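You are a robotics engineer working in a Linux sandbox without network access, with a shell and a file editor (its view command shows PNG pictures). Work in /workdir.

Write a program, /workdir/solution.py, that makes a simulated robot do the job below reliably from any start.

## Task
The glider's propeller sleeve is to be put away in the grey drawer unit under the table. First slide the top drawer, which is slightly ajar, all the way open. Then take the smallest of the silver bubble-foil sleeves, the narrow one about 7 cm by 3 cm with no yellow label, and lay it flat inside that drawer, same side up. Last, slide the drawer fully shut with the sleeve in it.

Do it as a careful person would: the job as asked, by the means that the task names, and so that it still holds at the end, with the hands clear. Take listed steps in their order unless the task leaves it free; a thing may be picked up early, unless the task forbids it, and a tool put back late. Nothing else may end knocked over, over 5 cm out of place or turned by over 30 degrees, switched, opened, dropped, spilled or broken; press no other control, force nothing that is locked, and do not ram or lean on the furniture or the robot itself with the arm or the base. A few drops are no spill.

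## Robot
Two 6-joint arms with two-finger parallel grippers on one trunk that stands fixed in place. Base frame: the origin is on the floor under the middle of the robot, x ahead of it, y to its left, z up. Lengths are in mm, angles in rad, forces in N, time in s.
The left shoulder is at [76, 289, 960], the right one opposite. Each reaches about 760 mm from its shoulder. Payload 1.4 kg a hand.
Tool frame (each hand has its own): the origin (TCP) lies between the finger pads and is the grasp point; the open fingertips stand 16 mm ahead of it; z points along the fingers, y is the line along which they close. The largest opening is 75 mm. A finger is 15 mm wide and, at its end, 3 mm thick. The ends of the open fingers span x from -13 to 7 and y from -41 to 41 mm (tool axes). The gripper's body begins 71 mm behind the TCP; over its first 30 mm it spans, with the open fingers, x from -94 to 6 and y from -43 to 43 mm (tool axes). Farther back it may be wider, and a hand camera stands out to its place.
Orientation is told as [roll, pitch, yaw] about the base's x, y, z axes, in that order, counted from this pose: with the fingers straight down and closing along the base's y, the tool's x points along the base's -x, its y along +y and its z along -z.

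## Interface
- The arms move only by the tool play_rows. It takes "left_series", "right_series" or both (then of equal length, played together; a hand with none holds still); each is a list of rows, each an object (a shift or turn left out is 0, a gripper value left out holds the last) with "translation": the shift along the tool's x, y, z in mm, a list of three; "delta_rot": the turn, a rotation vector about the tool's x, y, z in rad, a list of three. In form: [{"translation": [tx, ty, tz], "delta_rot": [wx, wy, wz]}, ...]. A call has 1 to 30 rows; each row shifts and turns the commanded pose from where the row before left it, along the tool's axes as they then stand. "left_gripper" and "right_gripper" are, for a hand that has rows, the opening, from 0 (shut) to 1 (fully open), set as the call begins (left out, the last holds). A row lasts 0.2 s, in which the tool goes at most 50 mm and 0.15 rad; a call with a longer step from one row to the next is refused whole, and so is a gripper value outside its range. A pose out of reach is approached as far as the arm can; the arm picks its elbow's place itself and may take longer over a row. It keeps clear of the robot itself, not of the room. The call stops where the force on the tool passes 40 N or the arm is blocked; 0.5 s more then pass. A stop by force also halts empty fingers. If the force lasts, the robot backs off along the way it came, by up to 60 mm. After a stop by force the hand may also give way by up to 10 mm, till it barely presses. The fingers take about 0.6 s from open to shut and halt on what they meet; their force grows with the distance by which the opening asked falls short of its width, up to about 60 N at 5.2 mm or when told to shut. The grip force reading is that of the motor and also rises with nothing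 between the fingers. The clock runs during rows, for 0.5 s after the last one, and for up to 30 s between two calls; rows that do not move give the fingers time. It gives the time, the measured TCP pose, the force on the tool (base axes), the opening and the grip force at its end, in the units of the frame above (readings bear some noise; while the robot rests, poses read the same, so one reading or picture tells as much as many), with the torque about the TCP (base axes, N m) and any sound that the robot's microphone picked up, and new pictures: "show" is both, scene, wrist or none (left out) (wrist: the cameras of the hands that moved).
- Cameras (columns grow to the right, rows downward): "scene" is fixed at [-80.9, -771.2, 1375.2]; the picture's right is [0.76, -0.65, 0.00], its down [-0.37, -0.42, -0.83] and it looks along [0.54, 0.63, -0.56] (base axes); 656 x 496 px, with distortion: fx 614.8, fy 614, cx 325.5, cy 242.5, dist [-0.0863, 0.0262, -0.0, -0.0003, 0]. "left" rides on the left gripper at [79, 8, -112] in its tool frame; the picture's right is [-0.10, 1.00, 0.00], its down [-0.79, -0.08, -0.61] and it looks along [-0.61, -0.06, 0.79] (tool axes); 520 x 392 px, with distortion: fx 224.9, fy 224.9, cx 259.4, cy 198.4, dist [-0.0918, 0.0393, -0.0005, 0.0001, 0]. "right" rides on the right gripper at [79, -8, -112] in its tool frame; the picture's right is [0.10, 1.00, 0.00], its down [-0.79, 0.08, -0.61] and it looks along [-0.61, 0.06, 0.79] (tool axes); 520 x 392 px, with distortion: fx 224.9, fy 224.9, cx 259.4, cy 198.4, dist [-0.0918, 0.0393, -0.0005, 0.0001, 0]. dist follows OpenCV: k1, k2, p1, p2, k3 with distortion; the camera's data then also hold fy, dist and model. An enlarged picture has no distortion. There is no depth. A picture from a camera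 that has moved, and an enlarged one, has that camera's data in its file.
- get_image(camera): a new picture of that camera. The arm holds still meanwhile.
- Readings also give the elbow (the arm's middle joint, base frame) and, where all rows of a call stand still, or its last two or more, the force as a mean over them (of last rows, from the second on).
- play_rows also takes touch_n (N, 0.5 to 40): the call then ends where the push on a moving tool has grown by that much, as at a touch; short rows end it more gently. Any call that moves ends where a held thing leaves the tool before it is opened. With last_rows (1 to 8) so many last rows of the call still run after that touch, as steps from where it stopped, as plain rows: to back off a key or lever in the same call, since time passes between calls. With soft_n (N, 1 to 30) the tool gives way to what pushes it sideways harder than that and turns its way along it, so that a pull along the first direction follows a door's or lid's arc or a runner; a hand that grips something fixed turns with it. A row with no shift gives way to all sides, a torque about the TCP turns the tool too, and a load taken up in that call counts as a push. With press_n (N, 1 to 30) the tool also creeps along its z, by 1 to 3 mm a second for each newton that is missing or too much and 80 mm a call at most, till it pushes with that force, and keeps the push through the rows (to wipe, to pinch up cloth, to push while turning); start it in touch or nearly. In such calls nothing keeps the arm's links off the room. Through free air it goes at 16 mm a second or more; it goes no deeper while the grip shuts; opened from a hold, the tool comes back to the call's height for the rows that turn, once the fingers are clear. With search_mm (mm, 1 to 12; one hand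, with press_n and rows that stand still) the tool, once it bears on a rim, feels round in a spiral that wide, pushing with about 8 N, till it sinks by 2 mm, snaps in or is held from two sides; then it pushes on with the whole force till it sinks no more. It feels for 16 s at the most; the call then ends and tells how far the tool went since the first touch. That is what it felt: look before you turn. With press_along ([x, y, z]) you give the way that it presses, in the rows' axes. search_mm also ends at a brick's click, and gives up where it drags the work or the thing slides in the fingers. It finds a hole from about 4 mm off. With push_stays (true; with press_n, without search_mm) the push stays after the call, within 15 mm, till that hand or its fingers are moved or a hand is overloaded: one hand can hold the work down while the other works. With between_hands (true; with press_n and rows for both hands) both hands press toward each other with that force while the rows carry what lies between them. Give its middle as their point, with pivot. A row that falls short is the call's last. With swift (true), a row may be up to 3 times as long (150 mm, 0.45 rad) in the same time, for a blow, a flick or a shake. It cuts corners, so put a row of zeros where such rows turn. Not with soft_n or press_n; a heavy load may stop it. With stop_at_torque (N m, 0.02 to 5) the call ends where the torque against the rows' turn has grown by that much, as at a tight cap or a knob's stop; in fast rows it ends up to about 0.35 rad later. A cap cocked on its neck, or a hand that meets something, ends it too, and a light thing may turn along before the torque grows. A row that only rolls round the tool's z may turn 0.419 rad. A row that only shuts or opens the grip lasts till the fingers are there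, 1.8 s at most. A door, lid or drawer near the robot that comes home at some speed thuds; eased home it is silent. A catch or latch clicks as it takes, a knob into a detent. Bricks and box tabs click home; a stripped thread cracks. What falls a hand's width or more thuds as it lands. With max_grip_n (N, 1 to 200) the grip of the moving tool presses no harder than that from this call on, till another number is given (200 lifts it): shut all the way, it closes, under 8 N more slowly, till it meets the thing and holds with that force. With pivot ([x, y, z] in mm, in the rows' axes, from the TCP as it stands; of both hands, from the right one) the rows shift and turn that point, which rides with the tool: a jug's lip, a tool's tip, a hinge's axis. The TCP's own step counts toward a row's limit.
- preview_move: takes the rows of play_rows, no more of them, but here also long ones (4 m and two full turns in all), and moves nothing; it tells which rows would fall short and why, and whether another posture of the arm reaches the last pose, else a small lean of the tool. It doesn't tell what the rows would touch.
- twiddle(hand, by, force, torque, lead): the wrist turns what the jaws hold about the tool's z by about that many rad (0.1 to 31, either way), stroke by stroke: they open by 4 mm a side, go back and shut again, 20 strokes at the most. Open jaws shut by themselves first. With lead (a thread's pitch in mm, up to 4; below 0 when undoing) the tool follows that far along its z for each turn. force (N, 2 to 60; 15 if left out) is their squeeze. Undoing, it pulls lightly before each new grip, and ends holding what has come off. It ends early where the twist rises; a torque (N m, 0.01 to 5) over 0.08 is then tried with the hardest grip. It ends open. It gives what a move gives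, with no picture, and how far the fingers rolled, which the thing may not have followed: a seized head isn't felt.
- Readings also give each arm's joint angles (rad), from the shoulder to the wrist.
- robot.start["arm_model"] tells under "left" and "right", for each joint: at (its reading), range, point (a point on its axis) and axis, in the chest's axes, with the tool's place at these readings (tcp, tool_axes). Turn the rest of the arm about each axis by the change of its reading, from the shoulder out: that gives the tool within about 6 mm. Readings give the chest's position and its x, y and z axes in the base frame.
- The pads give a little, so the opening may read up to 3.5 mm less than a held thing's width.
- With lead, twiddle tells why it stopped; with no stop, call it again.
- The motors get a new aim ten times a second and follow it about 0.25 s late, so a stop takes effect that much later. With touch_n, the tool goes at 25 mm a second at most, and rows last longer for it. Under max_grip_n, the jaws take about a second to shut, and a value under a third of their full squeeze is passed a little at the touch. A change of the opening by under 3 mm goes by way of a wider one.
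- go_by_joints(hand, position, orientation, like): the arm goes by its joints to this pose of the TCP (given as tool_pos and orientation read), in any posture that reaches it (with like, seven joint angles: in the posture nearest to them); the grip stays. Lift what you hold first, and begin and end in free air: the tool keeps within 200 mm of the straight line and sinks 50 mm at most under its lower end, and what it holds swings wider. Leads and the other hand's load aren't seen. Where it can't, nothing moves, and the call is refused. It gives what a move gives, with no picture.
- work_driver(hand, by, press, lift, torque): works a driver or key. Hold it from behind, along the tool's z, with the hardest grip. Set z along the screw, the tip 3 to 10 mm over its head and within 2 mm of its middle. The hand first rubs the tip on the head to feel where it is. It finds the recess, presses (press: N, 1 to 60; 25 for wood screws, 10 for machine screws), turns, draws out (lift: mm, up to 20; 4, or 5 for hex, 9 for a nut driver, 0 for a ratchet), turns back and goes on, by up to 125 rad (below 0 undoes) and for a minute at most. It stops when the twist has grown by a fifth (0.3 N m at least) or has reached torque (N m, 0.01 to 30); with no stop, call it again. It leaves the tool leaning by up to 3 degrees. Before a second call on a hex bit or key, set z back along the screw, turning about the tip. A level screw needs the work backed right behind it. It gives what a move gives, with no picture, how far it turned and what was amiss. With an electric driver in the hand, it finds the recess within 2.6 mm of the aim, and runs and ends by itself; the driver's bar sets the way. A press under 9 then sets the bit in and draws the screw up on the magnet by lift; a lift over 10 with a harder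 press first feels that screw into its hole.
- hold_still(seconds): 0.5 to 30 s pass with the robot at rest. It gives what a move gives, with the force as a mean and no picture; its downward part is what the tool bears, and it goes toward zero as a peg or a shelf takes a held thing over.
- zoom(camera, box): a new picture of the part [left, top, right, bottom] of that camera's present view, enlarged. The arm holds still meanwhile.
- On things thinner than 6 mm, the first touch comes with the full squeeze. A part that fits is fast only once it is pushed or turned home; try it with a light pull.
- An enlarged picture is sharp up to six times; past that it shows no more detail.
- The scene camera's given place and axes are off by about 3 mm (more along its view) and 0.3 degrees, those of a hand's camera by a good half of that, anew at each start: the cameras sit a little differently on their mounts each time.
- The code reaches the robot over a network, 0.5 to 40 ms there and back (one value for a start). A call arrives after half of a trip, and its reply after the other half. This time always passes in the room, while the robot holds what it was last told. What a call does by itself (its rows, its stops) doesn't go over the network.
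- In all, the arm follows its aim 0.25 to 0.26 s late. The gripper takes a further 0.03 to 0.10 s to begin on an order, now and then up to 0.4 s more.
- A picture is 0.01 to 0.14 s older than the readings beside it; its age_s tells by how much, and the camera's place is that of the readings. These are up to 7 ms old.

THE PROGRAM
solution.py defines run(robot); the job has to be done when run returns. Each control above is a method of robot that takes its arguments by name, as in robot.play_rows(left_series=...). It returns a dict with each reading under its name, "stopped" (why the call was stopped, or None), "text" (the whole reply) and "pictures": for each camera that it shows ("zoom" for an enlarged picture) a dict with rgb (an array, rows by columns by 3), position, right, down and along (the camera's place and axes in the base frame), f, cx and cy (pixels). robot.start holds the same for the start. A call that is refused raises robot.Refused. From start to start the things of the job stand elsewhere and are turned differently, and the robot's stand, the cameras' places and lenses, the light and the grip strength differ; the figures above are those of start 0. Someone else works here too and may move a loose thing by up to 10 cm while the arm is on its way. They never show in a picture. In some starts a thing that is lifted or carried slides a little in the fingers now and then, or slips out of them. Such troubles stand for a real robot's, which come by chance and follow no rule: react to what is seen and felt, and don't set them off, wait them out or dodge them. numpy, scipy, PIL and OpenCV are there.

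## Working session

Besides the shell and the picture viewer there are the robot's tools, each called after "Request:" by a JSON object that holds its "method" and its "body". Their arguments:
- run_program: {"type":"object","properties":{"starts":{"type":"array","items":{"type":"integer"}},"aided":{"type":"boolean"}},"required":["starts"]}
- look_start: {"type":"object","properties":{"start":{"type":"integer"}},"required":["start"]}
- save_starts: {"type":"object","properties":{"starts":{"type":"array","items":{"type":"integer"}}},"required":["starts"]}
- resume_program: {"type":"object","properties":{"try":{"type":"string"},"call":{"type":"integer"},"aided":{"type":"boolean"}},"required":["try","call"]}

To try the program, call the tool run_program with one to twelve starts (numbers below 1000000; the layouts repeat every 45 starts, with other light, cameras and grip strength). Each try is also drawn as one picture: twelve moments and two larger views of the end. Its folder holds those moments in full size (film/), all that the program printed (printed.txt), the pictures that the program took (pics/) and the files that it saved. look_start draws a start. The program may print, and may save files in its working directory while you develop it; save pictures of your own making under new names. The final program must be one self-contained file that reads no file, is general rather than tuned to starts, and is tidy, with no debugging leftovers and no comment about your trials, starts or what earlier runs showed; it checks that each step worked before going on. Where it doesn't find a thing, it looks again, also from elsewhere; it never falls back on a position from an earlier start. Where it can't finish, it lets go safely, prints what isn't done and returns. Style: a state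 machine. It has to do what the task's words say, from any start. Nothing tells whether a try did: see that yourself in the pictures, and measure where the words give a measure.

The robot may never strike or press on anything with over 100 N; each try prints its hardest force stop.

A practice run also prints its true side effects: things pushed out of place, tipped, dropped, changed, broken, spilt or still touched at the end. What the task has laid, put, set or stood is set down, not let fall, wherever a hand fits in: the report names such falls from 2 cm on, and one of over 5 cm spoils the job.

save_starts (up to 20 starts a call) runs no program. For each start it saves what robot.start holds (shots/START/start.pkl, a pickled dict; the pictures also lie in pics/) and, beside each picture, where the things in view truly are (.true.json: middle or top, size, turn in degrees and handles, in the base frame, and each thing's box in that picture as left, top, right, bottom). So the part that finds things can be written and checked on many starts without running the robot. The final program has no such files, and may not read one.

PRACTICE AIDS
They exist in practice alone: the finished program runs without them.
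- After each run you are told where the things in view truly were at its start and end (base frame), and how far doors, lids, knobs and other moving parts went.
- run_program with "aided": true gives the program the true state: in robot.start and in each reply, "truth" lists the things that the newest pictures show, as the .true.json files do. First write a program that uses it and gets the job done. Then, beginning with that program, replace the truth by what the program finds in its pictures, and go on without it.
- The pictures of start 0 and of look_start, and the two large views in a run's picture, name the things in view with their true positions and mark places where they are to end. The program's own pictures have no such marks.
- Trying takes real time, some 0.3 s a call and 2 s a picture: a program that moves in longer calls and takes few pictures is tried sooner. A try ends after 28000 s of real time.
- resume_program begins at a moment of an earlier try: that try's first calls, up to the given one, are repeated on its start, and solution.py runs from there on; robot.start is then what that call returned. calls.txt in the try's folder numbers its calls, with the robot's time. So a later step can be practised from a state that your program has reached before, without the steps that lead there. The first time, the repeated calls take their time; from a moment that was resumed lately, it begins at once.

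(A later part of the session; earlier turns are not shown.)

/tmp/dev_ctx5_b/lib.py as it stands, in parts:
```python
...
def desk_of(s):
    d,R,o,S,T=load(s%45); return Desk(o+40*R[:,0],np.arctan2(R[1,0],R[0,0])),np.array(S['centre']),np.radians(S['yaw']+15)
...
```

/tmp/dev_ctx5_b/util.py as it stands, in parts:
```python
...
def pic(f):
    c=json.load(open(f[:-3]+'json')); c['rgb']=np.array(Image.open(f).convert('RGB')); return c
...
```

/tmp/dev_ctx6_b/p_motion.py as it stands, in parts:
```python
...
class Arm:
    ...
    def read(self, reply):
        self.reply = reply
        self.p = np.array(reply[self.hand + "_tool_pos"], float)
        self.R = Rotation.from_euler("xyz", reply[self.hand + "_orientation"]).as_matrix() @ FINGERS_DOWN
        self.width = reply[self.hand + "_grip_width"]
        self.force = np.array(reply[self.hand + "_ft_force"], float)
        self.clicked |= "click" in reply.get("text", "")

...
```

Request:
{"method": "run_program", "body": {"starts": [1000,1001,1002,1003,1004,1005,1006,1007,1008,1009,1010,1011]}}

```text
start 1000: the program ran to its end; ended at 213 s after 132 calls; force stops 0; side effects: none; picture: runs/039_start1000/film.png
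truly, at the start (base frame, mm): top table drawer unit drawer middle [726.0, 387.0, 588.0], slid to 40.0 (shut 0.0, open 445.0); padded propeller sleeve middle [488.0, 492.0, 804.0], turned 107.0 degrees; calibrate button middle [632.0, 590.0, 842.0], slid to -0.0 (shut 0.0, open 2.0); throttle stick middle [586.0, 699.0, 851.0], turned to -28.0 degrees (shut -28.0, open 28.0); radio transmitter middle [654.0, 696.0, 826.0], turned -45.0 degrees; transmitter power switch middle [626.0, 677.0, 849.0], slid to 0.0 (shut 0.0, open 12.0); aileron stick middle [663.0, 635.0, 854.0], turned to -0.0 degrees (shut -28.0, open 28.0)
truly, at the end (base frame, mm): top table drawer unit drawer middle [755.0, 415.0, 588.0], slid to 0.0 (shut 0.0, open 445.0); padded propeller sleeve middle [698.0, 566.0, 583.0], turned 104.0 degrees
truly, parts that move: top table drawer unit drawer slides from 0 (shut) to 445 (open) mm: 40 at the start, 0 to 445 on the way, 0 at the end; calibrate button slides from 0 (shut) to 2 (open) mm: -0 at the start, -0 to -0 on the way, -0 at the end; throttle stick turns from -28 (shut) to 28 (open) degrees: -28 at the start, -28 to -28 on the way, -28 at the end; transmitter power switch slides from 0 (shut) to 12 (open) mm: 0 at the start, 0 to 0 on the way, 0 at the end; aileron stick turns from -28 (shut) to 28 (open) degrees: -0 at the start, -0 to -0 on the way, -0 at the end; second table drawer unit drawer slides from 0 (shut) to 445 (open) mm: 0 at the start, 0 to 0 on the way, 0 at the end; third table drawer unit drawer slides from 0 (shut) to 445 (open) mm: 0 at the start, 0 to 0 on the way, 0 at the end; flap switch turns from -18 (shut) to 18 (open) degrees: -18 at the start, -18 to -18 on the way, -18 at the end

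start 1001: the program ran to its end; ended at 175 s after 101 calls; force stops 0; side effects: none; picture: runs/039_start1001/film.png
truly, at the start (base frame, mm): top table drawer unit drawer middle [634.0, -337.0, 588.0], slid to 40.0 (shut 0.0, open 445.0); padded propeller sleeve middle [637.0, -86.0, 804.0], turned 43.0 degrees
truly, at the end (base frame, mm): top table drawer unit drawer middle [663.0, -366.0, 588.0], slid to 0.0 (shut 0.0, open 445.0); padded propeller sleeve middle [800.0, -295.0, 583.0], turned 40.0 degrees
truly, parts that move: top table drawer unit drawer slides from 0 (shut) to 445 (open) mm: 40 at the start, 0 to 445 on the way, 0 at the end; second table drawer unit drawer slides from 0 (shut) to 445 (open) mm: 0 at the start, 0 to 0 on the way, 0 at the end; third table drawer unit drawer slides from 0 (shut) to 445 (open) mm: 0 at the start, 0 to 0 on the way, 0 at the end; calibrate button slides from 0 (shut) to 2 (open) mm: -0 at the start, -0 to -0 on the way, -0 at the end; aileron stick turns from -28 (shut) to 28 (open) degrees: -0 at the start, -0 to -0 on the way, -0 at the end; transmitter power switch slides from 0 (shut) to 12 (open) mm: 0 at the start, 0 to 0 on the way, 0 at the end; throttle stick turns from -28 (shut) to 28 (open) degrees: -28 at the start, -28 to -28 on the way, -28 at the end; flap switch turns from -18 (shut) to 18 (open) degrees: -18 at the start, -18 to -18 on the way, -18 at the end

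start 1002: the program ran to its end; ended at 238 s after 146 calls; force stops 0; side effects: none; picture: runs/039_start1002/film.png
truly, at the start (base frame, mm): top table drawer unit drawer middle [726.0, 387.0, 588.0], slid to 40.0 (shut 0.0, open 445.0); padded propeller sleeve middle [452.0, 484.0, 804.0], turned -149.0 degrees
truly, at the end (base frame, mm): top table drawer unit drawer middle [755.0, 415.0, 588.0], slid to 0.0 (shut 0.0, open 445.0); padded propeller sleeve middle [656.0, 544.0, 583.0], turned -150.0 degrees
truly, parts that move: top table drawer unit drawer slides from 0 (shut) to 445 (open) mm: 40 at the start, 0 to 445 on the way, 0 at the end; second table drawer unit drawer slides from 0 (shut) to 445 (open) mm: 0 at the start, 0 to 0 on the way, 0 at the end; third table drawer unit drawer slides from 0 (shut) to 445 (open) mm: 0 at the start, 0 to 0 on the way, 0 at the end; calibrate button slides from 0 (shut) to 2 (open) mm: -0 at the start, -0 to -0 on the way, -0 at the end; throttle stick turns from -28 (shut) to 28 (open) degrees: -28 at the start, -28 to -28 on the way, -28 at the end; aileron stick turns from -28 (shut) to 28 (open) degrees: -0 at the start, -0 to -0 on the way, -0 at the end; transmitter power switch slides from 0 (shut) to 12 (open) mm: 0 at the start, 0 to 0 on the way, 0 at the end; flap switch turns from -18 (shut) to 18 (open) degrees: -18 at the start, -18 to -18 on the way, -18 at the end

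start 1003: the program ran to its end; ended at 204 s after 129 calls; force stops 0; side effects: none; picture: runs/039_start1003/film.png
truly, at the start (base frame, mm): top table drawer unit drawer middle [837.0, 60.0, 588.0], slid to 40.0 (shut 0.0, open 445.0); padded propeller sleeve middle [663.0, 337.0, 804.0], turned -40.0 degrees
truly, at the end (base frame, mm): top table drawer unit drawer middle [877.0, 60.0, 588.0], slid to 0.0 (shut 0.0, open 445.0); padded propeller sleeve middle [965.0, 160.0, 583.0], turned -40.0 degrees
truly, parts that move: top table drawer unit drawer slides from 0 (shut) to 445 (open) mm: 40 at the start, 0 to 445 on the way, 0 at the end; second table drawer unit drawer slides from 0 (shut) to 445 (open) mm: 0 at the start, 0 to 0 on the way, 0 at the end; third table drawer unit drawer slides from 0 (shut) to 445 (open) mm: 0 at the start, 0 to 0 on the way, 0 at the end; calibrate button slides from 0 (shut) to 2 (open) mm: -0 at the start, -0 to -0 on the way, -0 at the end; throttle stick turns from -28 (shut) to 28 (open) degrees: -28 at the start, -28 to -28 on the way, -28 at the end; aileron stick turns from -28 (shut) to 28 (open) degrees: -0 at the start, -0 to -0 on the way, -0 at the end; transmitter power switch slides from 0 (shut) to 12 (open) mm: 0 at the start, 0 to 0 on the way, 0 at the end; rate switch turns from -18 (shut) to 18 (open) degrees: -18 at the start, -18 to -18 on the way, -18 at the end

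start 1004: the program ran to its end; ended at 173 s after 96 calls; force stops 0; side effects: none; picture: runs/039_start1004/film.png
truly, at the start (base frame, mm): top table drawer unit drawer middle [762.0, 352.0, 588.0], slid to 40.0 (shut 0.0, open 445.0); padded propeller sleeve middle [597.0, 328.0, 804.0], turned 110.0 degrees; resin cup middle [-117.0, 795.0, 880.0], turned -45.0 degrees
truly, at the end (base frame, mm): top table drawer unit drawer middle [790.0, 380.0, 588.0], slid to 0.0 (shut 0.0, open 445.0); padded propeller sleeve middle [723.0, 517.0, 583.0], turned 113.0 degrees; vice screw bar middle [-265.0, 378.0, 896.0], turned to -0.0 degrees (shut 0.0, open 200.0)
truly, parts that move: top table drawer unit drawer slides from 0 (shut) to 445 (open) mm: 40 at the start, 0 to 445 on the way, 0 at the end; vice screw bar turns from 0 (shut) to 200 (open) degrees: -0 at the start, -0 to -0 on the way, -0 at the end; second table drawer unit drawer slides from 0 (shut) to 445 (open) mm: 0 at the start, 0 to 0 on the way, 0 at the end; third table drawer unit drawer slides from 0 (shut) to 445 (open) mm: 0 at the start, 0 to 0 on the way, 0 at the end; calibrate button slides from 0 (shut) to 2 (open) mm: -0 at the start, -0 to -0 on the way, -0 at the end; aileron stick turns from -28 (shut) to 28 (open) degrees: -0 at the start, -0 to -0 on the way, -0 at the end; servo tester switch slides from 0 (shut) to 12 (open) mm: 0 at the start, 0 to 0 on the way, 0 at the end; flap switch turns from -18 (shut) to 18 (open) degrees: -18 at the start, -18 to -18 on the way, -18 at the end

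start 1005: the program ran to its end; ended at 218 s after 140 calls; force stops 0; side effects: none; picture: runs/039_start1005/film.png
truly, at the start (base frame, mm): top table drawer unit drawer middle [887.0, -190.0, 588.0], slid to 40.0 (shut 0.0, open 445.0); padded propeller sleeve middle [767.0, 171.0, 804.0], turned -50.0 degrees
truly, at the end (base frame, mm): top table drawer unit drawer middle [927.0, -190.0, 588.0], slid to 0.0 (shut 0.0, open 445.0); padded propeller sleeve middle [966.0, -75.0, 583.0], turned -31.0 degrees; vice screw bar middle [180.0, 555.0, 896.0], turned to -0.0 degrees (shut 0.0, open 200.0); vice jaw middle [180.0, 630.0, 920.0], slid to -0.0 (shut 0.0, open 80.0)
truly, parts that move: top table drawer unit drawer slides from 0 (shut) to 445 (open) mm: 40 at the start, 0 to 445 on the way, 0 at the end; vice screw bar turns from 0 (shut) to 200 (open) degrees: -0 at the start, -0 to -0 on the way, -0 at the end; vice jaw slides from 0 (shut) to 80 (open) mm: -0 at the start, -0 to -0 on the way, -0 at the end; second table drawer unit drawer slides from 0 (shut) to 445 (open) mm: 0 at the start, 0 to 0 on the way, 0 at the end; third table drawer unit drawer slides from 0 (shut) to 445 (open) mm: 0 at the start, 0 to 0 on the way, 0 at the end; calibrate button slides from 0 (shut) to 2 (open) mm: -0 at the start, -0 to -0 on the way, -0 at the end; throttle stick turns from -28 (shut) to 28 (open) degrees: -28 at the start, -28 to -28 on the way, -28 at the end; transmitter power switch slides from 0 (shut) to 12 (open) mm: 0 at the start, 0 to 0 on the way, 0 at the end

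start 1006: the program ran to its end; ended at 239 s after 162 calls; force stops 0; side effects: none; picture: runs/039_start1006/film.png
truly, at the start (base frame, mm): top table drawer unit drawer middle [787.0, -90.0, 588.0], slid to 40.0 (shut 0.0, open 445.0); padded propeller sleeve middle [613.0, 144.0, 804.0], turned 40.0 degrees
truly, at the end (base frame, mm): top table drawer unit drawer middle [827.0, -90.0, 588.0], slid to 0.0 (shut 0.0, open 445.0); padded propeller sleeve middle [895.0, 60.0, 583.0], turned 30.0 degrees; vice screw bar middle [80.0, 655.0, 896.0], turned to -0.0 degrees (shut 0.0, open 200.0); vice jaw middle [80.0, 730.0, 920.0], slid to -0.0 (shut 0.0, open 80.0)
truly, parts that move: top table drawer unit drawer slides from 0 (shut) to 445 (open) mm: 40 at the start, 0 to 445 on the way, 0 at the end; vice screw bar turns from 0 (shut) to 200 (open) degrees: -0 at the start, -0 to -0 on the way, -0 at the end; vice jaw slides from 0 (shut) to 80 (open) mm: -0 at the start, -0 to -0 on the way, -0 at the end; second table drawer unit drawer slides from 0 (shut) to 445 (open) mm: 0 at the start, 0 to 0 on the way, 0 at the end; third table drawer unit drawer slides from 0 (shut) to 445 (open) mm: 0 at the start, 0 to 0 on the way, 0 at the end; aileron stick turns from -28 (shut) to 28 (open) degrees: -0 at the start, -0 to -0 on the way, -0 at the end; throttle stick turns from -28 (shut) to 28 (open) degrees: -28 at the start, -28 to -28 on the way, -28 at the end; transmitter power switch slides from 0 (shut) to 12 (open) mm: 0 at the start, 0 to 0 on the way, 0 at the end

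start 1007: the program ran to its end; ended at 174 s after 94 calls; force stops 0; side effects: none; picture: runs/039_start1007/film.png
truly, at the start (base frame, mm): top table drawer unit drawer middle [705.0, -267.0, 588.0], slid to 40.0 (shut 0.0, open 445.0); padded propeller sleeve middle [731.0, 3.0, 804.0], turned 46.0 degrees; hex driver middle [441.0, -837.0, 804.0], turned 119.0 degrees
truly, at the end (base frame, mm): top table drawer unit drawer middle [734.0, -295.0, 588.0], slid to 0.0 (shut 0.0, open 445.0); padded propeller sleeve middle [831.0, -242.0, 583.0], turned 43.0 degrees
truly, parts that move: top table drawer unit drawer slides from 0 (shut) to 445 (open) mm: 40 at the start, 0 to 445 on the way, 0 at the end; second table drawer unit drawer slides from 0 (shut) to 445 (open) mm: 0 at the start, 0 to 0 on the way, 0 at the end; third table drawer unit drawer slides from 0 (shut) to 445 (open) mm: 0 at the start, 0 to 0 on the way, 0 at the end; calibrate button slides from 0 (shut) to 2 (open) mm: -0 at the start, -0 to -0 on the way, -0 at the end; throttle stick turns from -28 (shut) to 28 (open) degrees: -28 at the start, -28 to -28 on the way, -28 at the end; aileron stick turns from -28 (shut) to 28 (open) degrees: -0 at the start, -0 to -0 on the way, -0 at the end; transmitter power switch slides from 0 (shut) to 12 (open) mm: 0 at the start, 0 to 0 on the way, 0 at the end; flap switch turns from -18 (shut) to 18 (open) degrees: -18 at the start, -18 to -18 on the way, -18 at the end

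start 1008: the program ran to its end; ended at 177 s after 103 calls; force stops 0; side effects: none; picture: runs/039_start1008/film.png
truly, at the start (base frame, mm): top table drawer unit drawer middle [634.0, -337.0, 588.0], slid to 40.0 (shut 0.0, open 445.0); padded propeller sleeve middle [573.0, -180.0, 804.0], turned 167.0 degrees
truly, at the end (base frame, mm): top table drawer unit drawer middle [663.0, -366.0, 588.0], slid to 0.0 (shut 0.0, open 445.0)
truly, parts that move: top table drawer unit drawer slides from 0 (shut) to 445 (open) mm: 40 at the start, 0 to 445 on the way, 0 at the end; second table drawer unit drawer slides from 0 (shut) to 445 (open) mm: 0 at the start, 0 to 0 on the way, 0 at the end; third table drawer unit drawer slides from 0 (shut) to 445 (open) mm: 0 at the start, 0 to 0 on the way, 0 at the end; calibrate button slides from 0 (shut) to 2 (open) mm: -0 at the start, -0 to -0 on the way, -0 at the end; aileron stick turns from -28 (shut) to 28 (open) degrees: -0 at the start, -0 to -0 on the way, -0 at the end; servo tester switch slides from 0 (shut) to 12 (open) mm: 0 at the start, 0 to 0 on the way, 0 at the end; servo tester knob turns from -70 (shut) to 70 (open) degrees: 0 at the start, 0 to 0 on the way, 0 at the end; flap switch turns from -18 (shut) to 18 (open) degrees: -18 at the start, -18 to -18 on the way, -18 at the end

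start 1009: the program ran to its end; ended at 211 s after 129 calls; force stops 0; side effects: none; picture: runs/039_start1009/film.png
truly, at the start (base frame, mm): top table drawer unit drawer middle [691.0, 352.0, 588.0], slid to 40.0 (shut 0.0, open 445.0); padded propeller sleeve middle [380.0, 559.0, 804.0], turned 95.0 degrees; calibrate button middle [597.0, 554.0, 842.0], slid to -0.0 (shut 0.0, open 2.0); throttle stick middle [551.0, 664.0, 851.0], turned to -28.0 degrees (shut -28.0, open 28.0); radio transmitter middle [618.0, 661.0, 826.0], turned -45.0 degrees; transmitter power switch middle [591.0, 642.0, 849.0], slid to 0.0 (shut 0.0, open 12.0); aileron stick middle [628.0, 600.0, 854.0], turned to -0.0 degrees (shut -28.0, open 28.0); rate switch middle [571.0, 706.0, 855.0], turned to -18.0 degrees (shut -18.0, open 18.0); flap switch middle [664.0, 613.0, 855.0], turned to -18.0 degrees (shut -18.0, open 18.0)
truly, at the end (base frame, mm): top table drawer unit drawer middle [719.0, 380.0, 588.0], slid to 0.0 (shut 0.0, open 445.0); padded propeller sleeve middle [664.0, 506.0, 583.0], turned 67.0 degrees
truly, parts that move: top table drawer unit drawer slides from 0 (shut) to 445 (open) mm: 40 at the start, 0 to 445 on the way, 0 at the end; calibrate button slides from 0 (shut) to 2 (open) mm: -0 at the start, -0 to -0 on the way, -0 at the end; throttle stick turns from -28 (shut) to 28 (open) degrees: -28 at the start, -28 to -28 on the way, -28 at the end; transmitter power switch slides from 0 (shut) to 12 (open) mm: 0 at the start, 0 to 0 on the way, 0 at the end; aileron stick turns from -28 (shut) to 28 (open) degrees: -0 at the start, -0 to -0 on the way, -0 at the end; rate switch turns from -18 (shut) to 18 (open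) degrees: -18 at the start, -18 to -18 on the way, -18 at the end; flap switch turns from -18 (shut) to 18 (open) degrees: -18 at the start, -18 to -18 on the way, -18 at the end; second table drawer unit drawer slides from 0 (shut) to 445 (open) mm: 0 at the start, 0 to 0 on the way, 0 at the end

start 1010: the program ran to its end; ended at 217 s after 118 calls; force stops 0; side effects: none; picture: runs/039_start1010/film.png
truly, at the start (base frame, mm): top table drawer unit drawer middle [634.0, -337.0, 588.0], slid to 40.0 (shut 0.0, open 445.0); padded propeller sleeve middle [761.0, 18.0, 804.0], turned 12.0 degrees; pencil middle [572.0, -259.0, 582.0], turned -132.0 degrees
truly, at the end (base frame, mm): top table drawer unit drawer middle [663.0, -366.0, 588.0], slid to 0.0 (shut 0.0, open 445.0); padded propeller sleeve middle [812.0, -315.0, 583.0], turned -23.0 degrees
truly, parts that move: top table drawer unit drawer slides from 0 (shut) to 445 (open) mm: 40 at the start, 0 to 445 on the way, 0 at the end; second table drawer unit drawer slides from 0 (shut) to 445 (open) mm: 0 at the start, 0 to 0 on the way, 0 at the end; third table drawer unit drawer slides from 0 (shut) to 445 (open) mm: 0 at the start, 0 to 0 on the way, 0 at the end; calibrate button slides from 0 (shut) to 2 (open) mm: -0 at the start, -0 to -0 on the way, -0 at the end; throttle stick turns from -28 (shut) to 28 (open) degrees: -28 at the start, -28 to -28 on the way, -28 at the end; transmitter power switch slides from 0 (shut) to 12 (open) mm: 0 at the start, 0 to 0 on the way, 0 at the end; aileron stick turns from -28 (shut) to 28 (open) degrees: -0 at the start, -0 to -0 on the way, -0 at the end; rate switch turns from -18 (shut) to 18 (open) degrees: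 -18 at the start, -18 to -18 on the way, -18 at the end

start 1011: the program ran to its end; ended at 224 s after 154 calls; force stops 0; side effects: none; picture: runs/039_start1011/film.png
truly, at the start (base frame, mm): top table drawer unit drawer middle [787.0, -90.0, 588.0], slid to 40.0 (shut 0.0, open 445.0); padded propeller sleeve middle [698.0, 188.0, 804.0], turned -98.0 degrees
truly, at the end (base frame, mm): top table drawer unit drawer middle [827.0, -90.0, 588.0], slid to 0.0 (shut 0.0, open 445.0); padded propeller sleeve middle [871.0, 37.0, 583.0], turned -34.0 degrees
truly, parts that move: top table drawer unit drawer slides from 0 (shut) to 445 (open) mm: 40 at the start, 0 to 445 on the way, 0 at the end; second table drawer unit drawer slides from 0 (shut) to 445 (open) mm: 0 at the start, 0 to 0 on the way, 0 at the end; third table drawer unit drawer slides from 0 (shut) to 445 (open) mm: 0 at the start, 0 to 0 on the way, 0 at the end; calibrate button slides from 0 (shut) to 2 (open) mm: -0 at the start, -0 to -0 on the way, -0 at the end; throttle stick turns from -28 (shut) to 28 (open) degrees: -28 at the start, -28 to -28 on the way, -28 at the end; transmitter power switch slides from 0 (shut) to 12 (open) mm: 0 at the start, 0 to 0 on the way, 0 at the end; aileron stick turns from -28 (shut) to 28 (open) degrees: -0 at the start, -0 to -0 on the way, -0 at the end; rate switch turns from -18 (shut) to 18 (open) degrees: -18 at the start, -18 to -18 on the way, -18 at the end
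```

```bash
cd /workdir/dev; cat > fin.py <<'EOF'
# fin.py 'RUNGLOB': the hand's picture just after the sleeve is let go, for each run
import sys
from lib import *
from PIL import ImageDraw
tiles=[]
for dn in sorted(glob.glob('/workdir/runs/'+sys.argv[1])):
    s=int(dn.split('start')[-1]); T=desk_of(s)[0]; best=None
    fs=[f for f in sorted(glob.glob(dn+'/pics/*.png')) if not os.path.basename(f).startswith('000')]
    last=max(i for i,f in enumerate(fs) if 'scene' in f)
    for f in fs[last+1:]:
        P=pic(f)
        if P['position'][2]<800: best=f; break
    im=Image.open(best or fs[-1]).convert('RGB').crop((60,0,460,250)).point(lambda v:255*(v/255)**0.8)
    ImageDraw.Draw(im).text((3,3),f'{s} {os.path.basename(best or "none")} '+open(dn+'/printed.txt').read()[:40],fill=(0,255,255)); tiles.append(im)
W=Image.new('RGB',(1600,250*((len(tiles)+3)//4)))
for i,t in enumerate(tiles): W.paste(t,(i%4*400,i//4*250))
W.save('/tmp/a.png')
EOF
python3 fin.py '039_*'; cat ../runs/039_*/printed.txt
```

```text
(no output)
```

View /tmp/a.png

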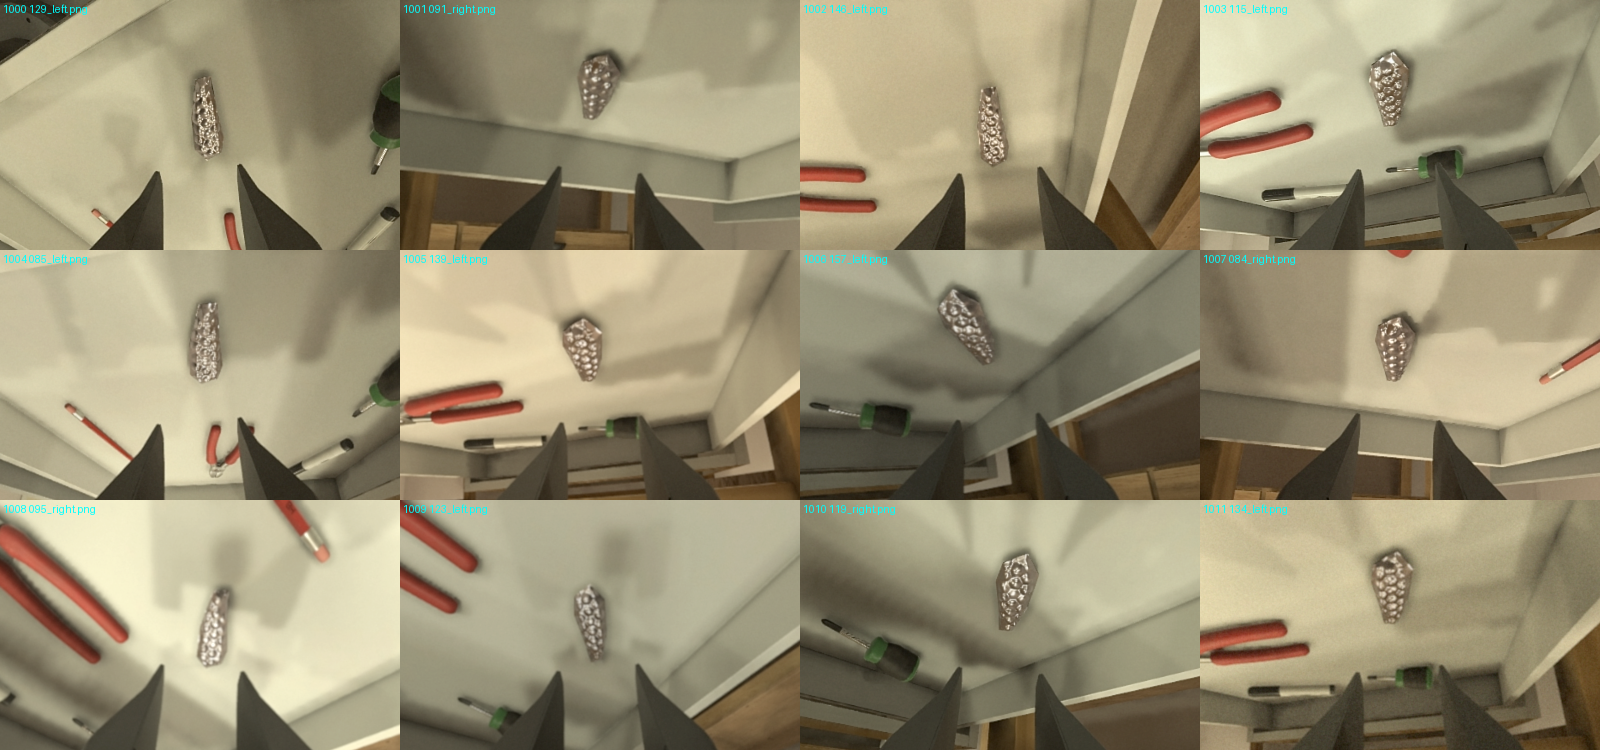

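```bash
cd /workdir; md5sum solution.py; wc -l solution.py; ls runs | tail -5
```

```text
992c93a055720c9601b8c8aded94a74e  solution.py
1407 solution.py
039_start1007
039_start1008
039_start1009
039_start1010
039_start1011
```

Request:
{"method": "run_program", "body": {"starts": [1012,1013,1014,1015,1016,1017,1018,1019,1020,1021,1022,1023]}}

```text
start 1012: the program ran to its end; ended at 207 s after 138 calls; force stops 0; side effects: none; picture: runs/040_start1012/film.png
truly, at the start (base frame, mm): top table drawer unit drawer middle [787.0, -90.0, 588.0], slid to 40.0 (shut 0.0, open 445.0); padded propeller sleeve middle [616.0, 253.0, 804.0], turned 4.0 degrees
truly, at the end (base frame, mm): top table drawer unit drawer middle [827.0, -90.0, 588.0], slid to 0.0 (shut 0.0, open 445.0); padded propeller sleeve middle [871.0, 59.0, 583.0], turned 1.0 degrees
truly, parts that move: top table drawer unit drawer slides from 0 (shut) to 445 (open) mm: 40 at the start, 0 to 445 on the way, 0 at the end; second table drawer unit drawer slides from 0 (shut) to 445 (open) mm: 0 at the start, 0 to 0 on the way, 0 at the end; third table drawer unit drawer slides from 0 (shut) to 445 (open) mm: 0 at the start, 0 to 0 on the way, 0 at the end; calibrate button slides from 0 (shut) to 2 (open) mm: -0 at the start, -0 to -0 on the way, -0 at the end; throttle stick turns from -28 (shut) to 28 (open) degrees: -28 at the start, -28 to -28 on the way, -28 at the end; transmitter power switch slides from 0 (shut) to 12 (open) mm: 0 at the start, 0 to 0 on the way, 0 at the end; aileron stick turns from -28 (shut) to 28 (open) degrees: -0 at the start, -0 to -0 on the way, -0 at the end; rate switch turns from -18 (shut) to 18 (open) degrees: -18 at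 the start, -18 to -18 on the way, -18 at the end

start 1013: the program ran to its end; ended at 221 s after 148 calls; force stops 0; side effects: none; picture: runs/040_start1013/film.png
truly, at the start (base frame, mm): top table drawer unit drawer middle [787.0, -90.0, 588.0], slid to 40.0 (shut 0.0, open 445.0); padded propeller sleeve middle [590.0, 228.0, 804.0], turned 120.0 degrees
truly, at the end (base frame, mm): top table drawer unit drawer middle [827.0, -90.0, 588.0], slid to 0.0 (shut 0.0, open 445.0); padded propeller sleeve middle [812.0, 4.0, 583.0], turned 119.0 degrees
truly, parts that move: top table drawer unit drawer slides from 0 (shut) to 445 (open) mm: 40 at the start, 0 to 445 on the way, 0 at the end; second table drawer unit drawer slides from 0 (shut) to 445 (open) mm: 0 at the start, 0 to 0 on the way, 0 at the end; third table drawer unit drawer slides from 0 (shut) to 445 (open) mm: 0 at the start, 0 to 0 on the way, 0 at the end; calibrate button slides from 0 (shut) to 2 (open) mm: -0 at the start, -0 to -0 on the way, -0 at the end; throttle stick turns from -28 (shut) to 28 (open) degrees: -28 at the start, -28 to -28 on the way, -28 at the end; transmitter power switch slides from 0 (shut) to 12 (open) mm: 0 at the start, 0 to 0 on the way, 0 at the end; aileron stick turns from -28 (shut) to 28 (open) degrees: -0 at the start, -0 to -0 on the way, -0 at the end; flap switch turns from -18 (shut) to 18 (open) degrees: -18 at the start, -18 to -18 on the way, -18 at the end

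start 1014: the program ran to its end; ended at 294 s after 173 calls; force stops 0; side effects: none; picture: runs/040_start1014/film.png
truly, at the start (base frame, mm): top table drawer unit drawer middle [762.0, 352.0, 588.0], slid to 40.0 (shut 0.0, open 445.0); padded propeller sleeve middle [404.0, 496.0, 804.0], turned 85.0 degrees; calibrate button middle [668.0, 554.0, 842.0], slid to -0.0 (shut 0.0, open 2.0)
truly, at the end (base frame, mm): top table drawer unit drawer middle [790.0, 380.0, 588.0], slid to 0.0 (shut 0.0, open 445.0); padded propeller sleeve middle [717.0, 519.0, 583.0], turned 84.0 degrees; vice screw bar middle [-265.0, 378.0, 896.0], turned to -0.0 degrees (shut 0.0, open 200.0)
truly, parts that move: top table drawer unit drawer slides from 0 (shut) to 445 (open) mm: 40 at the start, 0 to 445 on the way, 0 at the end; calibrate button slides from 0 (shut) to 2 (open) mm: -0 at the start, -0 to -0 on the way, -0 at the end; vice screw bar turns from 0 (shut) to 200 (open) degrees: -0 at the start, -0 to -0 on the way, -0 at the end; second table drawer unit drawer slides from 0 (shut) to 445 (open) mm: 0 at the start, 0 to 0 on the way, 0 at the end; third table drawer unit drawer slides from 0 (shut) to 445 (open) mm: 0 at the start, 0 to 0 on the way, 0 at the end; throttle stick turns from -28 (shut) to 28 (open) degrees: -28 at the start, -28 to -28 on the way, -28 at the end; transmitter power switch slides from 0 (shut) to 12 (open) mm: 0 at the start, 0 to 0 on the way, 0 at the end; aileron stick turns from -28 (shut) to 28 (open) degrees: -0 at the start, -0 to -0 on the way, -0 at the end

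start 1015: the program ran to its end; ended at 177 s after 98 calls; force stops 1, the hardest at 40 N; side effects: none; picture: runs/040_start1015/film.png
truly, at the start (base frame, mm): top table drawer unit drawer middle [726.0, 316.0, 588.0], slid to 40.0 (shut 0.0, open 445.0); padded propeller sleeve middle [482.0, 501.0, 804.0], turned 81.0 degrees
truly, at the end (base frame, mm): top table drawer unit drawer middle [755.0, 345.0, 588.0], slid to 0.0 (shut 0.0, open 445.0); padded propeller sleeve middle [695.0, 483.0, 583.0], turned 79.0 degrees
truly, parts that move: top table drawer unit drawer slides from 0 (shut) to 445 (open) mm: 40 at the start, 0 to 445 on the way, 0 at the end; second table drawer unit drawer slides from 0 (shut) to 445 (open) mm: 0 at the start, 0 to 0 on the way, 0 at the end; third table drawer unit drawer slides from 0 (shut) to 445 (open) mm: 0 at the start, 0 to 0 on the way, 0 at the end; calibrate button slides from 0 (shut) to 2 (open) mm: -0 at the start, -0 to -0 on the way, -0 at the end; throttle stick turns from -28 (shut) to 28 (open) degrees: -28 at the start, -28 to -28 on the way, -28 at the end; transmitter power switch slides from 0 (shut) to 12 (open) mm: 0 at the start, 0 to 0 on the way, 0 at the end; aileron stick turns from -28 (shut) to 28 (open) degrees: -0 at the start, -0 to -0 on the way, -0 at the end; rate switch turns from -18 (shut) to 18 (open) degrees: -18 at the start, -18 to -18 on the way, -18 at the end

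start 1016: the program ran to its end; ended at 218 s after 136 calls; force stops 0; side effects: none; picture: runs/040_start1016/film.png
truly, at the start (base frame, mm): top table drawer unit drawer middle [787.0, -240.0, 588.0], slid to 40.0 (shut 0.0, open 445.0); padded propeller sleeve middle [694.0, 29.0, 804.0], turned 16.0 degrees
truly, at the end (base frame, mm): top table drawer unit drawer middle [827.0, -240.0, 588.0], slid to 0.0 (shut 0.0, open 445.0); padded propeller sleeve middle [875.0, -92.0, 583.0], turned -6.0 degrees; vice screw bar middle [80.0, 505.0, 896.0], turned to -0.0 degrees (shut 0.0, open 200.0); vice jaw middle [80.0, 580.0, 920.0], slid to -0.0 (shut 0.0, open 80.0)
truly, parts that move: top table drawer unit drawer slides from 0 (shut) to 445 (open) mm: 40 at the start, 0 to 445 on the way, 0 at the end; vice screw bar turns from 0 (shut) to 200 (open) degrees: -0 at the start, -0 to -0 on the way, -0 at the end; vice jaw slides from 0 (shut) to 80 (open) mm: -0 at the start, -0 to -0 on the way, -0 at the end; second table drawer unit drawer slides from 0 (shut) to 445 (open) mm: 0 at the start, 0 to 0 on the way, 0 at the end; third table drawer unit drawer slides from 0 (shut) to 445 (open) mm: 0 at the start, 0 to 0 on the way, 0 at the end; throttle stick turns from -28 (shut) to 28 (open) degrees: -28 at the start, -28 to -28 on the way, -28 at the end; aileron stick turns from -28 (shut) to 28 (open) degrees: -0 at the start, -0 to -0 on the way, -0 at the end; servo tester knob turns from -70 (shut) to 70 (open) degrees: 0 at the start, 0 to 0 on the way, 0 at the end

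start 1017: the program ran to its end; ended at 135 s after 84 calls; force stops 0; side effects: none; picture: runs/040_start1017/film.png
truly, at the start (base frame, mm): top table drawer unit drawer middle [797.0, 387.0, 588.0], slid to 40.0 (shut 0.0, open 445.0); padded propeller sleeve middle [459.0, 499.0, 804.0], turned 75.0 degrees
truly, at the end (base frame, mm): top table drawer unit drawer middle [825.0, 415.0, 588.0], slid to 0.0 (shut 0.0, open 445.0); padded propeller sleeve middle [784.0, 523.0, 583.0], turned 76.0 degrees; vice screw bar middle [-230.0, 414.0, 896.0], turned to -0.0 degrees (shut 0.0, open 200.0)
truly, parts that move: top table drawer unit drawer slides from 0 (shut) to 445 (open) mm: 40 at the start, 0 to 445 on the way, 0 at the end; vice screw bar turns from 0 (shut) to 200 (open) degrees: -0 at the start, -0 to -0 on the way, -0 at the end; second table drawer unit drawer slides from 0 (shut) to 445 (open) mm: 0 at the start, 0 to 0 on the way, 0 at the end; third table drawer unit drawer slides from 0 (shut) to 445 (open) mm: 0 at the start, 0 to 0 on the way, 0 at the end; calibrate button slides from 0 (shut) to 2 (open) mm: -0 at the start, -0 to -0 on the way, -0 at the end; throttle stick turns from -28 (shut) to 28 (open) degrees: -28 at the start, -28 to -28 on the way, -28 at the end; transmitter power switch slides from 0 (shut) to 12 (open) mm: 0 at the start, 0 to 0 on the way, 0 at the end; aileron stick turns from -28 (shut) to 28 (open) degrees: -0 at the start, -0 to -0 on the way, -0 at the end

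start 1018: the program ran to its end; ended at 192 s after 122 calls; force stops 0; side effects: none; picture: runs/040_start1018/film.png
truly, at the start (base frame, mm): top table drawer unit drawer middle [837.0, -140.0, 588.0], slid to 40.0 (shut 0.0, open 445.0); padded propeller sleeve middle [698.0, 178.0, 804.0], turned 4.0 degrees
truly, at the end (base frame, mm): top table drawer unit drawer middle [877.0, -140.0, 588.0], slid to 0.0 (shut 0.0, open 445.0); padded propeller sleeve middle [973.0, 30.0, 583.0], turned -1.0 degrees; vice screw bar middle [130.0, 605.0, 896.0], turned to -0.0 degrees (shut 0.0, open 200.0); vice jaw middle [130.0, 680.0, 920.0], slid to -0.0 (shut 0.0, open 80.0)
truly, parts that move: top table drawer unit drawer slides from 0 (shut) to 445 (open) mm: 40 at the start, 0 to 445 on the way, 0 at the end; vice screw bar turns from 0 (shut) to 200 (open) degrees: -0 at the start, -0 to -0 on the way, -0 at the end; vice jaw slides from 0 (shut) to 80 (open) mm: -0 at the start, -0 to -0 on the way, -0 at the end; second table drawer unit drawer slides from 0 (shut) to 445 (open) mm: 0 at the start, 0 to 0 on the way, 0 at the end; third table drawer unit drawer slides from 0 (shut) to 445 (open) mm: 0 at the start, 0 to 0 on the way, 0 at the end; throttle stick turns from -28 (shut) to 28 (open) degrees: -28 at the start, -28 to -28 on the way, -28 at the end; aileron stick turns from -28 (shut) to 28 (open) degrees: -0 at the start, -0 to -0 on the way, -0 at the end; servo tester switch slides from 0 (shut) to 12 (open) mm: 0 at the start, 0 to 0 on the way, 0 at the end

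start 1019: the program ran to its end; ended at 169 s after 101 calls; force stops 0; side effects: none; picture: runs/040_start1019/film.png
truly, at the start (base frame, mm): top table drawer unit drawer middle [691.0, 210.0, 588.0], slid to 40.0 (shut 0.0, open 445.0); padded propeller sleeve middle [389.0, 393.0, 804.0], turned 32.0 degrees; calibrate button middle [597.0, 413.0, 842.0], slid to -0.0 (shut 0.0, open 2.0); throttle stick middle [550.0, 523.0, 851.0], turned to -28.0 degrees (shut -28.0, open 28.0); radio transmitter middle [618.0, 520.0, 826.0], turned -45.0 degrees; aileron stick middle [628.0, 458.0, 854.0], turned to -0.0 degrees (shut -28.0, open 28.0); transmitter power switch middle [591.0, 501.0, 849.0], slid to 0.0 (shut 0.0, open 12.0); flap switch middle [664.0, 472.0, 855.0], turned to -18.0 degrees (shut -18.0, open 18.0); rate switch middle [570.0, 565.0, 855.0], turned to -18.0 degrees (shut -18.0, open 18.0)
truly, at the end (base frame, mm): top table drawer unit drawer middle [719.0, 239.0, 588.0], slid to 0.0 (shut 0.0, open 445.0); padded propeller sleeve middle [669.0, 349.0, 583.0], turned 39.0 degrees
truly, parts that move: top table drawer unit drawer slides from 0 (shut) to 445 (open) mm: 40 at the start, 0 to 427.2 on the way, 0 at the end; calibrate button slides from 0 (shut) to 2 (open) mm: -0 at the start, -0 to -0 on the way, -0 at the end; throttle stick turns from -28 (shut) to 28 (open) degrees: -28 at the start, -28 to -28 on the way, -28 at the end; aileron stick turns from -28 (shut) to 28 (open) degrees: -0 at the start, -0 to -0 on the way, -0 at the end; transmitter power switch slides from 0 (shut) to 12 (open) mm: 0 at the start, 0 to 0 on the way, 0 at the end; flap switch turns from -18 (shut) to 18 (open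) degrees: -18 at the start, -18 to -18 on the way, -18 at the end; rate switch turns from -18 (shut) to 18 (open) degrees: -18 at the start, -18 to -18 on the way, -18 at the end; second table drawer unit drawer slides from 0 (shut) to 445 (open) mm: 0 at the start, 0 to 0 on the way, 0 at the end

start 1020: the program ran to its end; ended at 179 s after 112 calls; force stops 0; side effects: none; picture: runs/040_start1020/film.png
truly, at the start (base frame, mm): top table drawer unit drawer middle [691.0, 210.0, 588.0], slid to 40.0 (shut 0.0, open 445.0); padded propeller sleeve middle [450.0, 268.0, 804.0], turned 106.0 degrees; calibrate button middle [597.0, 413.0, 842.0], slid to -0.0 (shut 0.0, open 2.0)
truly, at the end (base frame, mm): top table drawer unit drawer middle [719.0, 238.0, 588.0], slid to 0.0 (shut 0.0, open 445.0); padded propeller sleeve middle [665.0, 378.0, 583.0], turned 112.0 degrees
truly, parts that move: top table drawer unit drawer slides from 0 (shut) to 445 (open) mm: 40 at the start, 0 to 427.1 on the way, 0 at the end; calibrate button slides from 0 (shut) to 2 (open) mm: -0 at the start, -0 to -0 on the way, -0 at the end; second table drawer unit drawer slides from 0 (shut) to 445 (open) mm: 0 at the start, 0 to 0 on the way, 0 at the end; third table drawer unit drawer slides from 0 (shut) to 445 (open) mm: 0 at the start, 0 to 0 on the way, 0 at the end; aileron stick turns from -28 (shut) to 28 (open) degrees: -0 at the start, -0 to -0 on the way, -0 at the end; transmitter power switch slides from 0 (shut) to 12 (open) mm: 0 at the start, 0 to 0 on the way, 0 at the end; throttle stick turns from -28 (shut) to 28 (open) degrees: -28 at the start, -28 to -28 on the way, -28 at the end; rate switch turns from -18 (shut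) to 18 (open) degrees: -18 at the start, -18 to -18 on the way, -18 at the end

start 1021: the program ran to its end; ended at 202 s after 141 calls; force stops 0; side effects: none; picture: runs/040_start1021/film.png
truly, at the start (base frame, mm): top table drawer unit drawer middle [837.0, -40.0, 588.0], slid to 40.0 (shut 0.0, open 445.0); padded propeller sleeve middle [692.0, 256.0, 804.0], turned -32.0 degrees
truly, at the end (base frame, mm): top table drawer unit drawer middle [877.0, -40.0, 588.0], slid to 0.0 (shut 0.0, open 445.0); padded propeller sleeve middle [946.0, 86.0, 583.0], turned -32.0 degrees
truly, parts that move: top table drawer unit drawer slides from 0 (shut) to 445 (open) mm: 40 at the start, 0 to 445 on the way, 0 at the end; second table drawer unit drawer slides from 0 (shut) to 445 (open) mm: 0 at the start, 0 to 0 on the way, 0 at the end; third table drawer unit drawer slides from 0 (shut) to 445 (open) mm: 0 at the start, 0 to 0 on the way, 0 at the end; calibrate button slides from 0 (shut) to 2 (open) mm: -0 at the start, -0 to -0 on the way, -0 at the end; throttle stick turns from -28 (shut) to 28 (open) degrees: -28 at the start, -28 to -28 on the way, -28 at the end; transmitter power switch slides from 0 (shut) to 12 (open) mm: 0 at the start, 0 to 0 on the way, 0 at the end; aileron stick turns from -28 (shut) to 28 (open) degrees: -0 at the start, -0 to -0 on the way, -0 at the end; rate switch turns from -18 (shut) to 18 (open) degrees: -18 at the start, -18 to -18 on the way, -18 at the end

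start 1022: the program ran to its end; ended at 259 s after 175 calls; force stops 0; side effects: none; picture: runs/040_start1022/film.png
truly, at the start (base frame, mm): top table drawer unit drawer middle [737.0, -140.0, 588.0], slid to 40.0 (shut 0.0, open 445.0); padded propeller sleeve middle [661.0, 63.0, 804.0], turned 116.0 degrees
truly, at the end (base frame, mm): top table drawer unit drawer middle [777.0, -140.0, 588.0], slid to 0.0 (shut 0.0, open 445.0); padded propeller sleeve middle [840.0, -22.0, 583.0], turned 150.0 degrees
truly, parts that move: top table drawer unit drawer slides from 0 (shut) to 445 (open) mm: 40 at the start, 0 to 445 on the way, 0 at the end; second table drawer unit drawer slides from 0 (shut) to 445 (open) mm: 0 at the start, 0 to 0 on the way, 0 at the end; third table drawer unit drawer slides from 0 (shut) to 445 (open) mm: 0 at the start, 0 to 0 on the way, 0 at the end; calibrate button slides from 0 (shut) to 2 (open) mm: -0 at the start, -0 to -0 on the way, -0 at the end; throttle stick turns from -28 (shut) to 28 (open) degrees: -28 at the start, -28 to -28 on the way, -28 at the end; aileron stick turns from -28 (shut) to 28 (open) degrees: -0 at the start, -0 to -0 on the way, -0 at the end; transmitter power switch slides from 0 (shut) to 12 (open) mm: 0 at the start, 0 to 0 on the way, 0 at the end; flap switch turns from -18 (shut) to 18 (open) degrees: -18 at the start, -18 to -18 on the way, -18 at the end

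start 1023: the program ran to its end; ended at 281 s after 181 calls; force stops 1, the hardest at 40 N; side effects: none; picture: runs/040_start1023/film.png
truly, at the start (base frame, mm): top table drawer unit drawer middle [787.0, -90.0, 588.0], slid to 40.0 (shut 0.0, open 445.0); padded propeller sleeve middle [694.0, 6.0, 804.0], turned -8.0 degrees
truly, at the end (base frame, mm): top table drawer unit drawer middle [827.0, -90.0, 588.0], slid to 0.0 (shut 0.0, open 445.0); vice screw bar middle [80.0, 655.0, 896.0], turned to -0.0 degrees (shut 0.0, open 200.0); vice jaw middle [80.0, 730.0, 920.0], slid to -0.0 (shut 0.0, open 80.0)
truly, parts that move: top table drawer unit drawer slides from 0 (shut) to 445 (open) mm: 40 at the start, 0 to 445 on the way, 0 at the end; vice screw bar turns from 0 (shut) to 200 (open) degrees: -0 at the start, -0 to -0 on the way, -0 at the end; vice jaw slides from 0 (shut) to 80 (open) mm: -0 at the start, -0 to -0 on the way, -0 at the end; second table drawer unit drawer slides from 0 (shut) to 445 (open) mm: 0 at the start, 0 to 0 on the way, 0 at the end; third table drawer unit drawer slides from 0 (shut) to 445 (open) mm: 0 at the start, 0 to 0 on the way, 0 at the end; calibrate button slides from 0 (shut) to 2 (open) mm: -0 at the start, -0 to -0 on the way, -0 at the end; aileron stick turns from -28 (shut) to 28 (open) degrees: -0 at the start, -0 to -0 on the way, -0 at the end; servo tester switch slides from 0 (shut) to 12 (open) mm: 0 at the start, 0 to 0 on the way, 0 at the end
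```

```bash
cd /workdir/dev; for d in ../runs/040_*; do echo "$d: $(cat $d/printed.txt)"; done; cat fin.py; python3 fin.py '040_*'
```

```text
../runs/040_start1012: 
../runs/040_start1013: 
../runs/040_start1014: 
../runs/040_start1015: 
../runs/040_start1016: 
../runs/040_start1017: 
../runs/040_start1018: 
../runs/040_start1019: 
../runs/040_start1020: 
../runs/040_start1021: 
../runs/040_start1022: 
../runs/040_start1023: 
# fin.py 'RUNGLOB': the hand's picture just after the sleeve is let go, for each run
import sys
from lib import *
from PIL import ImageDraw
tiles=[]
for dn in sorted(glob.glob('/workdir/runs/'+sys.argv[1])):
    s=int(dn.split('start')[-1]); T=desk_of(s)[0]; best=None
    fs=[f for f in sorted(glob.glob(dn+'/pics/*.png')) if not os.path.basename(f).startswith('000')]
    last=max(i for i,f in enumerate(fs) if 'scene' in f)
    for f in fs[last+1:]:
        P=pic(f)
        if P['position'][2]<800: best=f; break
    im=Image.open(best or fs[-1]).convert('RGB').crop((60,0,460,250)).point(lambda v:255*(v/255)**0.8)
    ImageDraw.Draw(im).text((3,3),f'{s} {os.path.basename(best or "none")} '+open(dn+'/printed.txt').read()[:40],fill=(0,255,255)); tiles.append(im)
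W=Image.new('RGB',(1600,250*((len(tiles)+3)//4)))
for i,t in enumerate(tiles): W.paste(t,(i%4*400,i//4*250))
W.save('/tmp/a.png')
```

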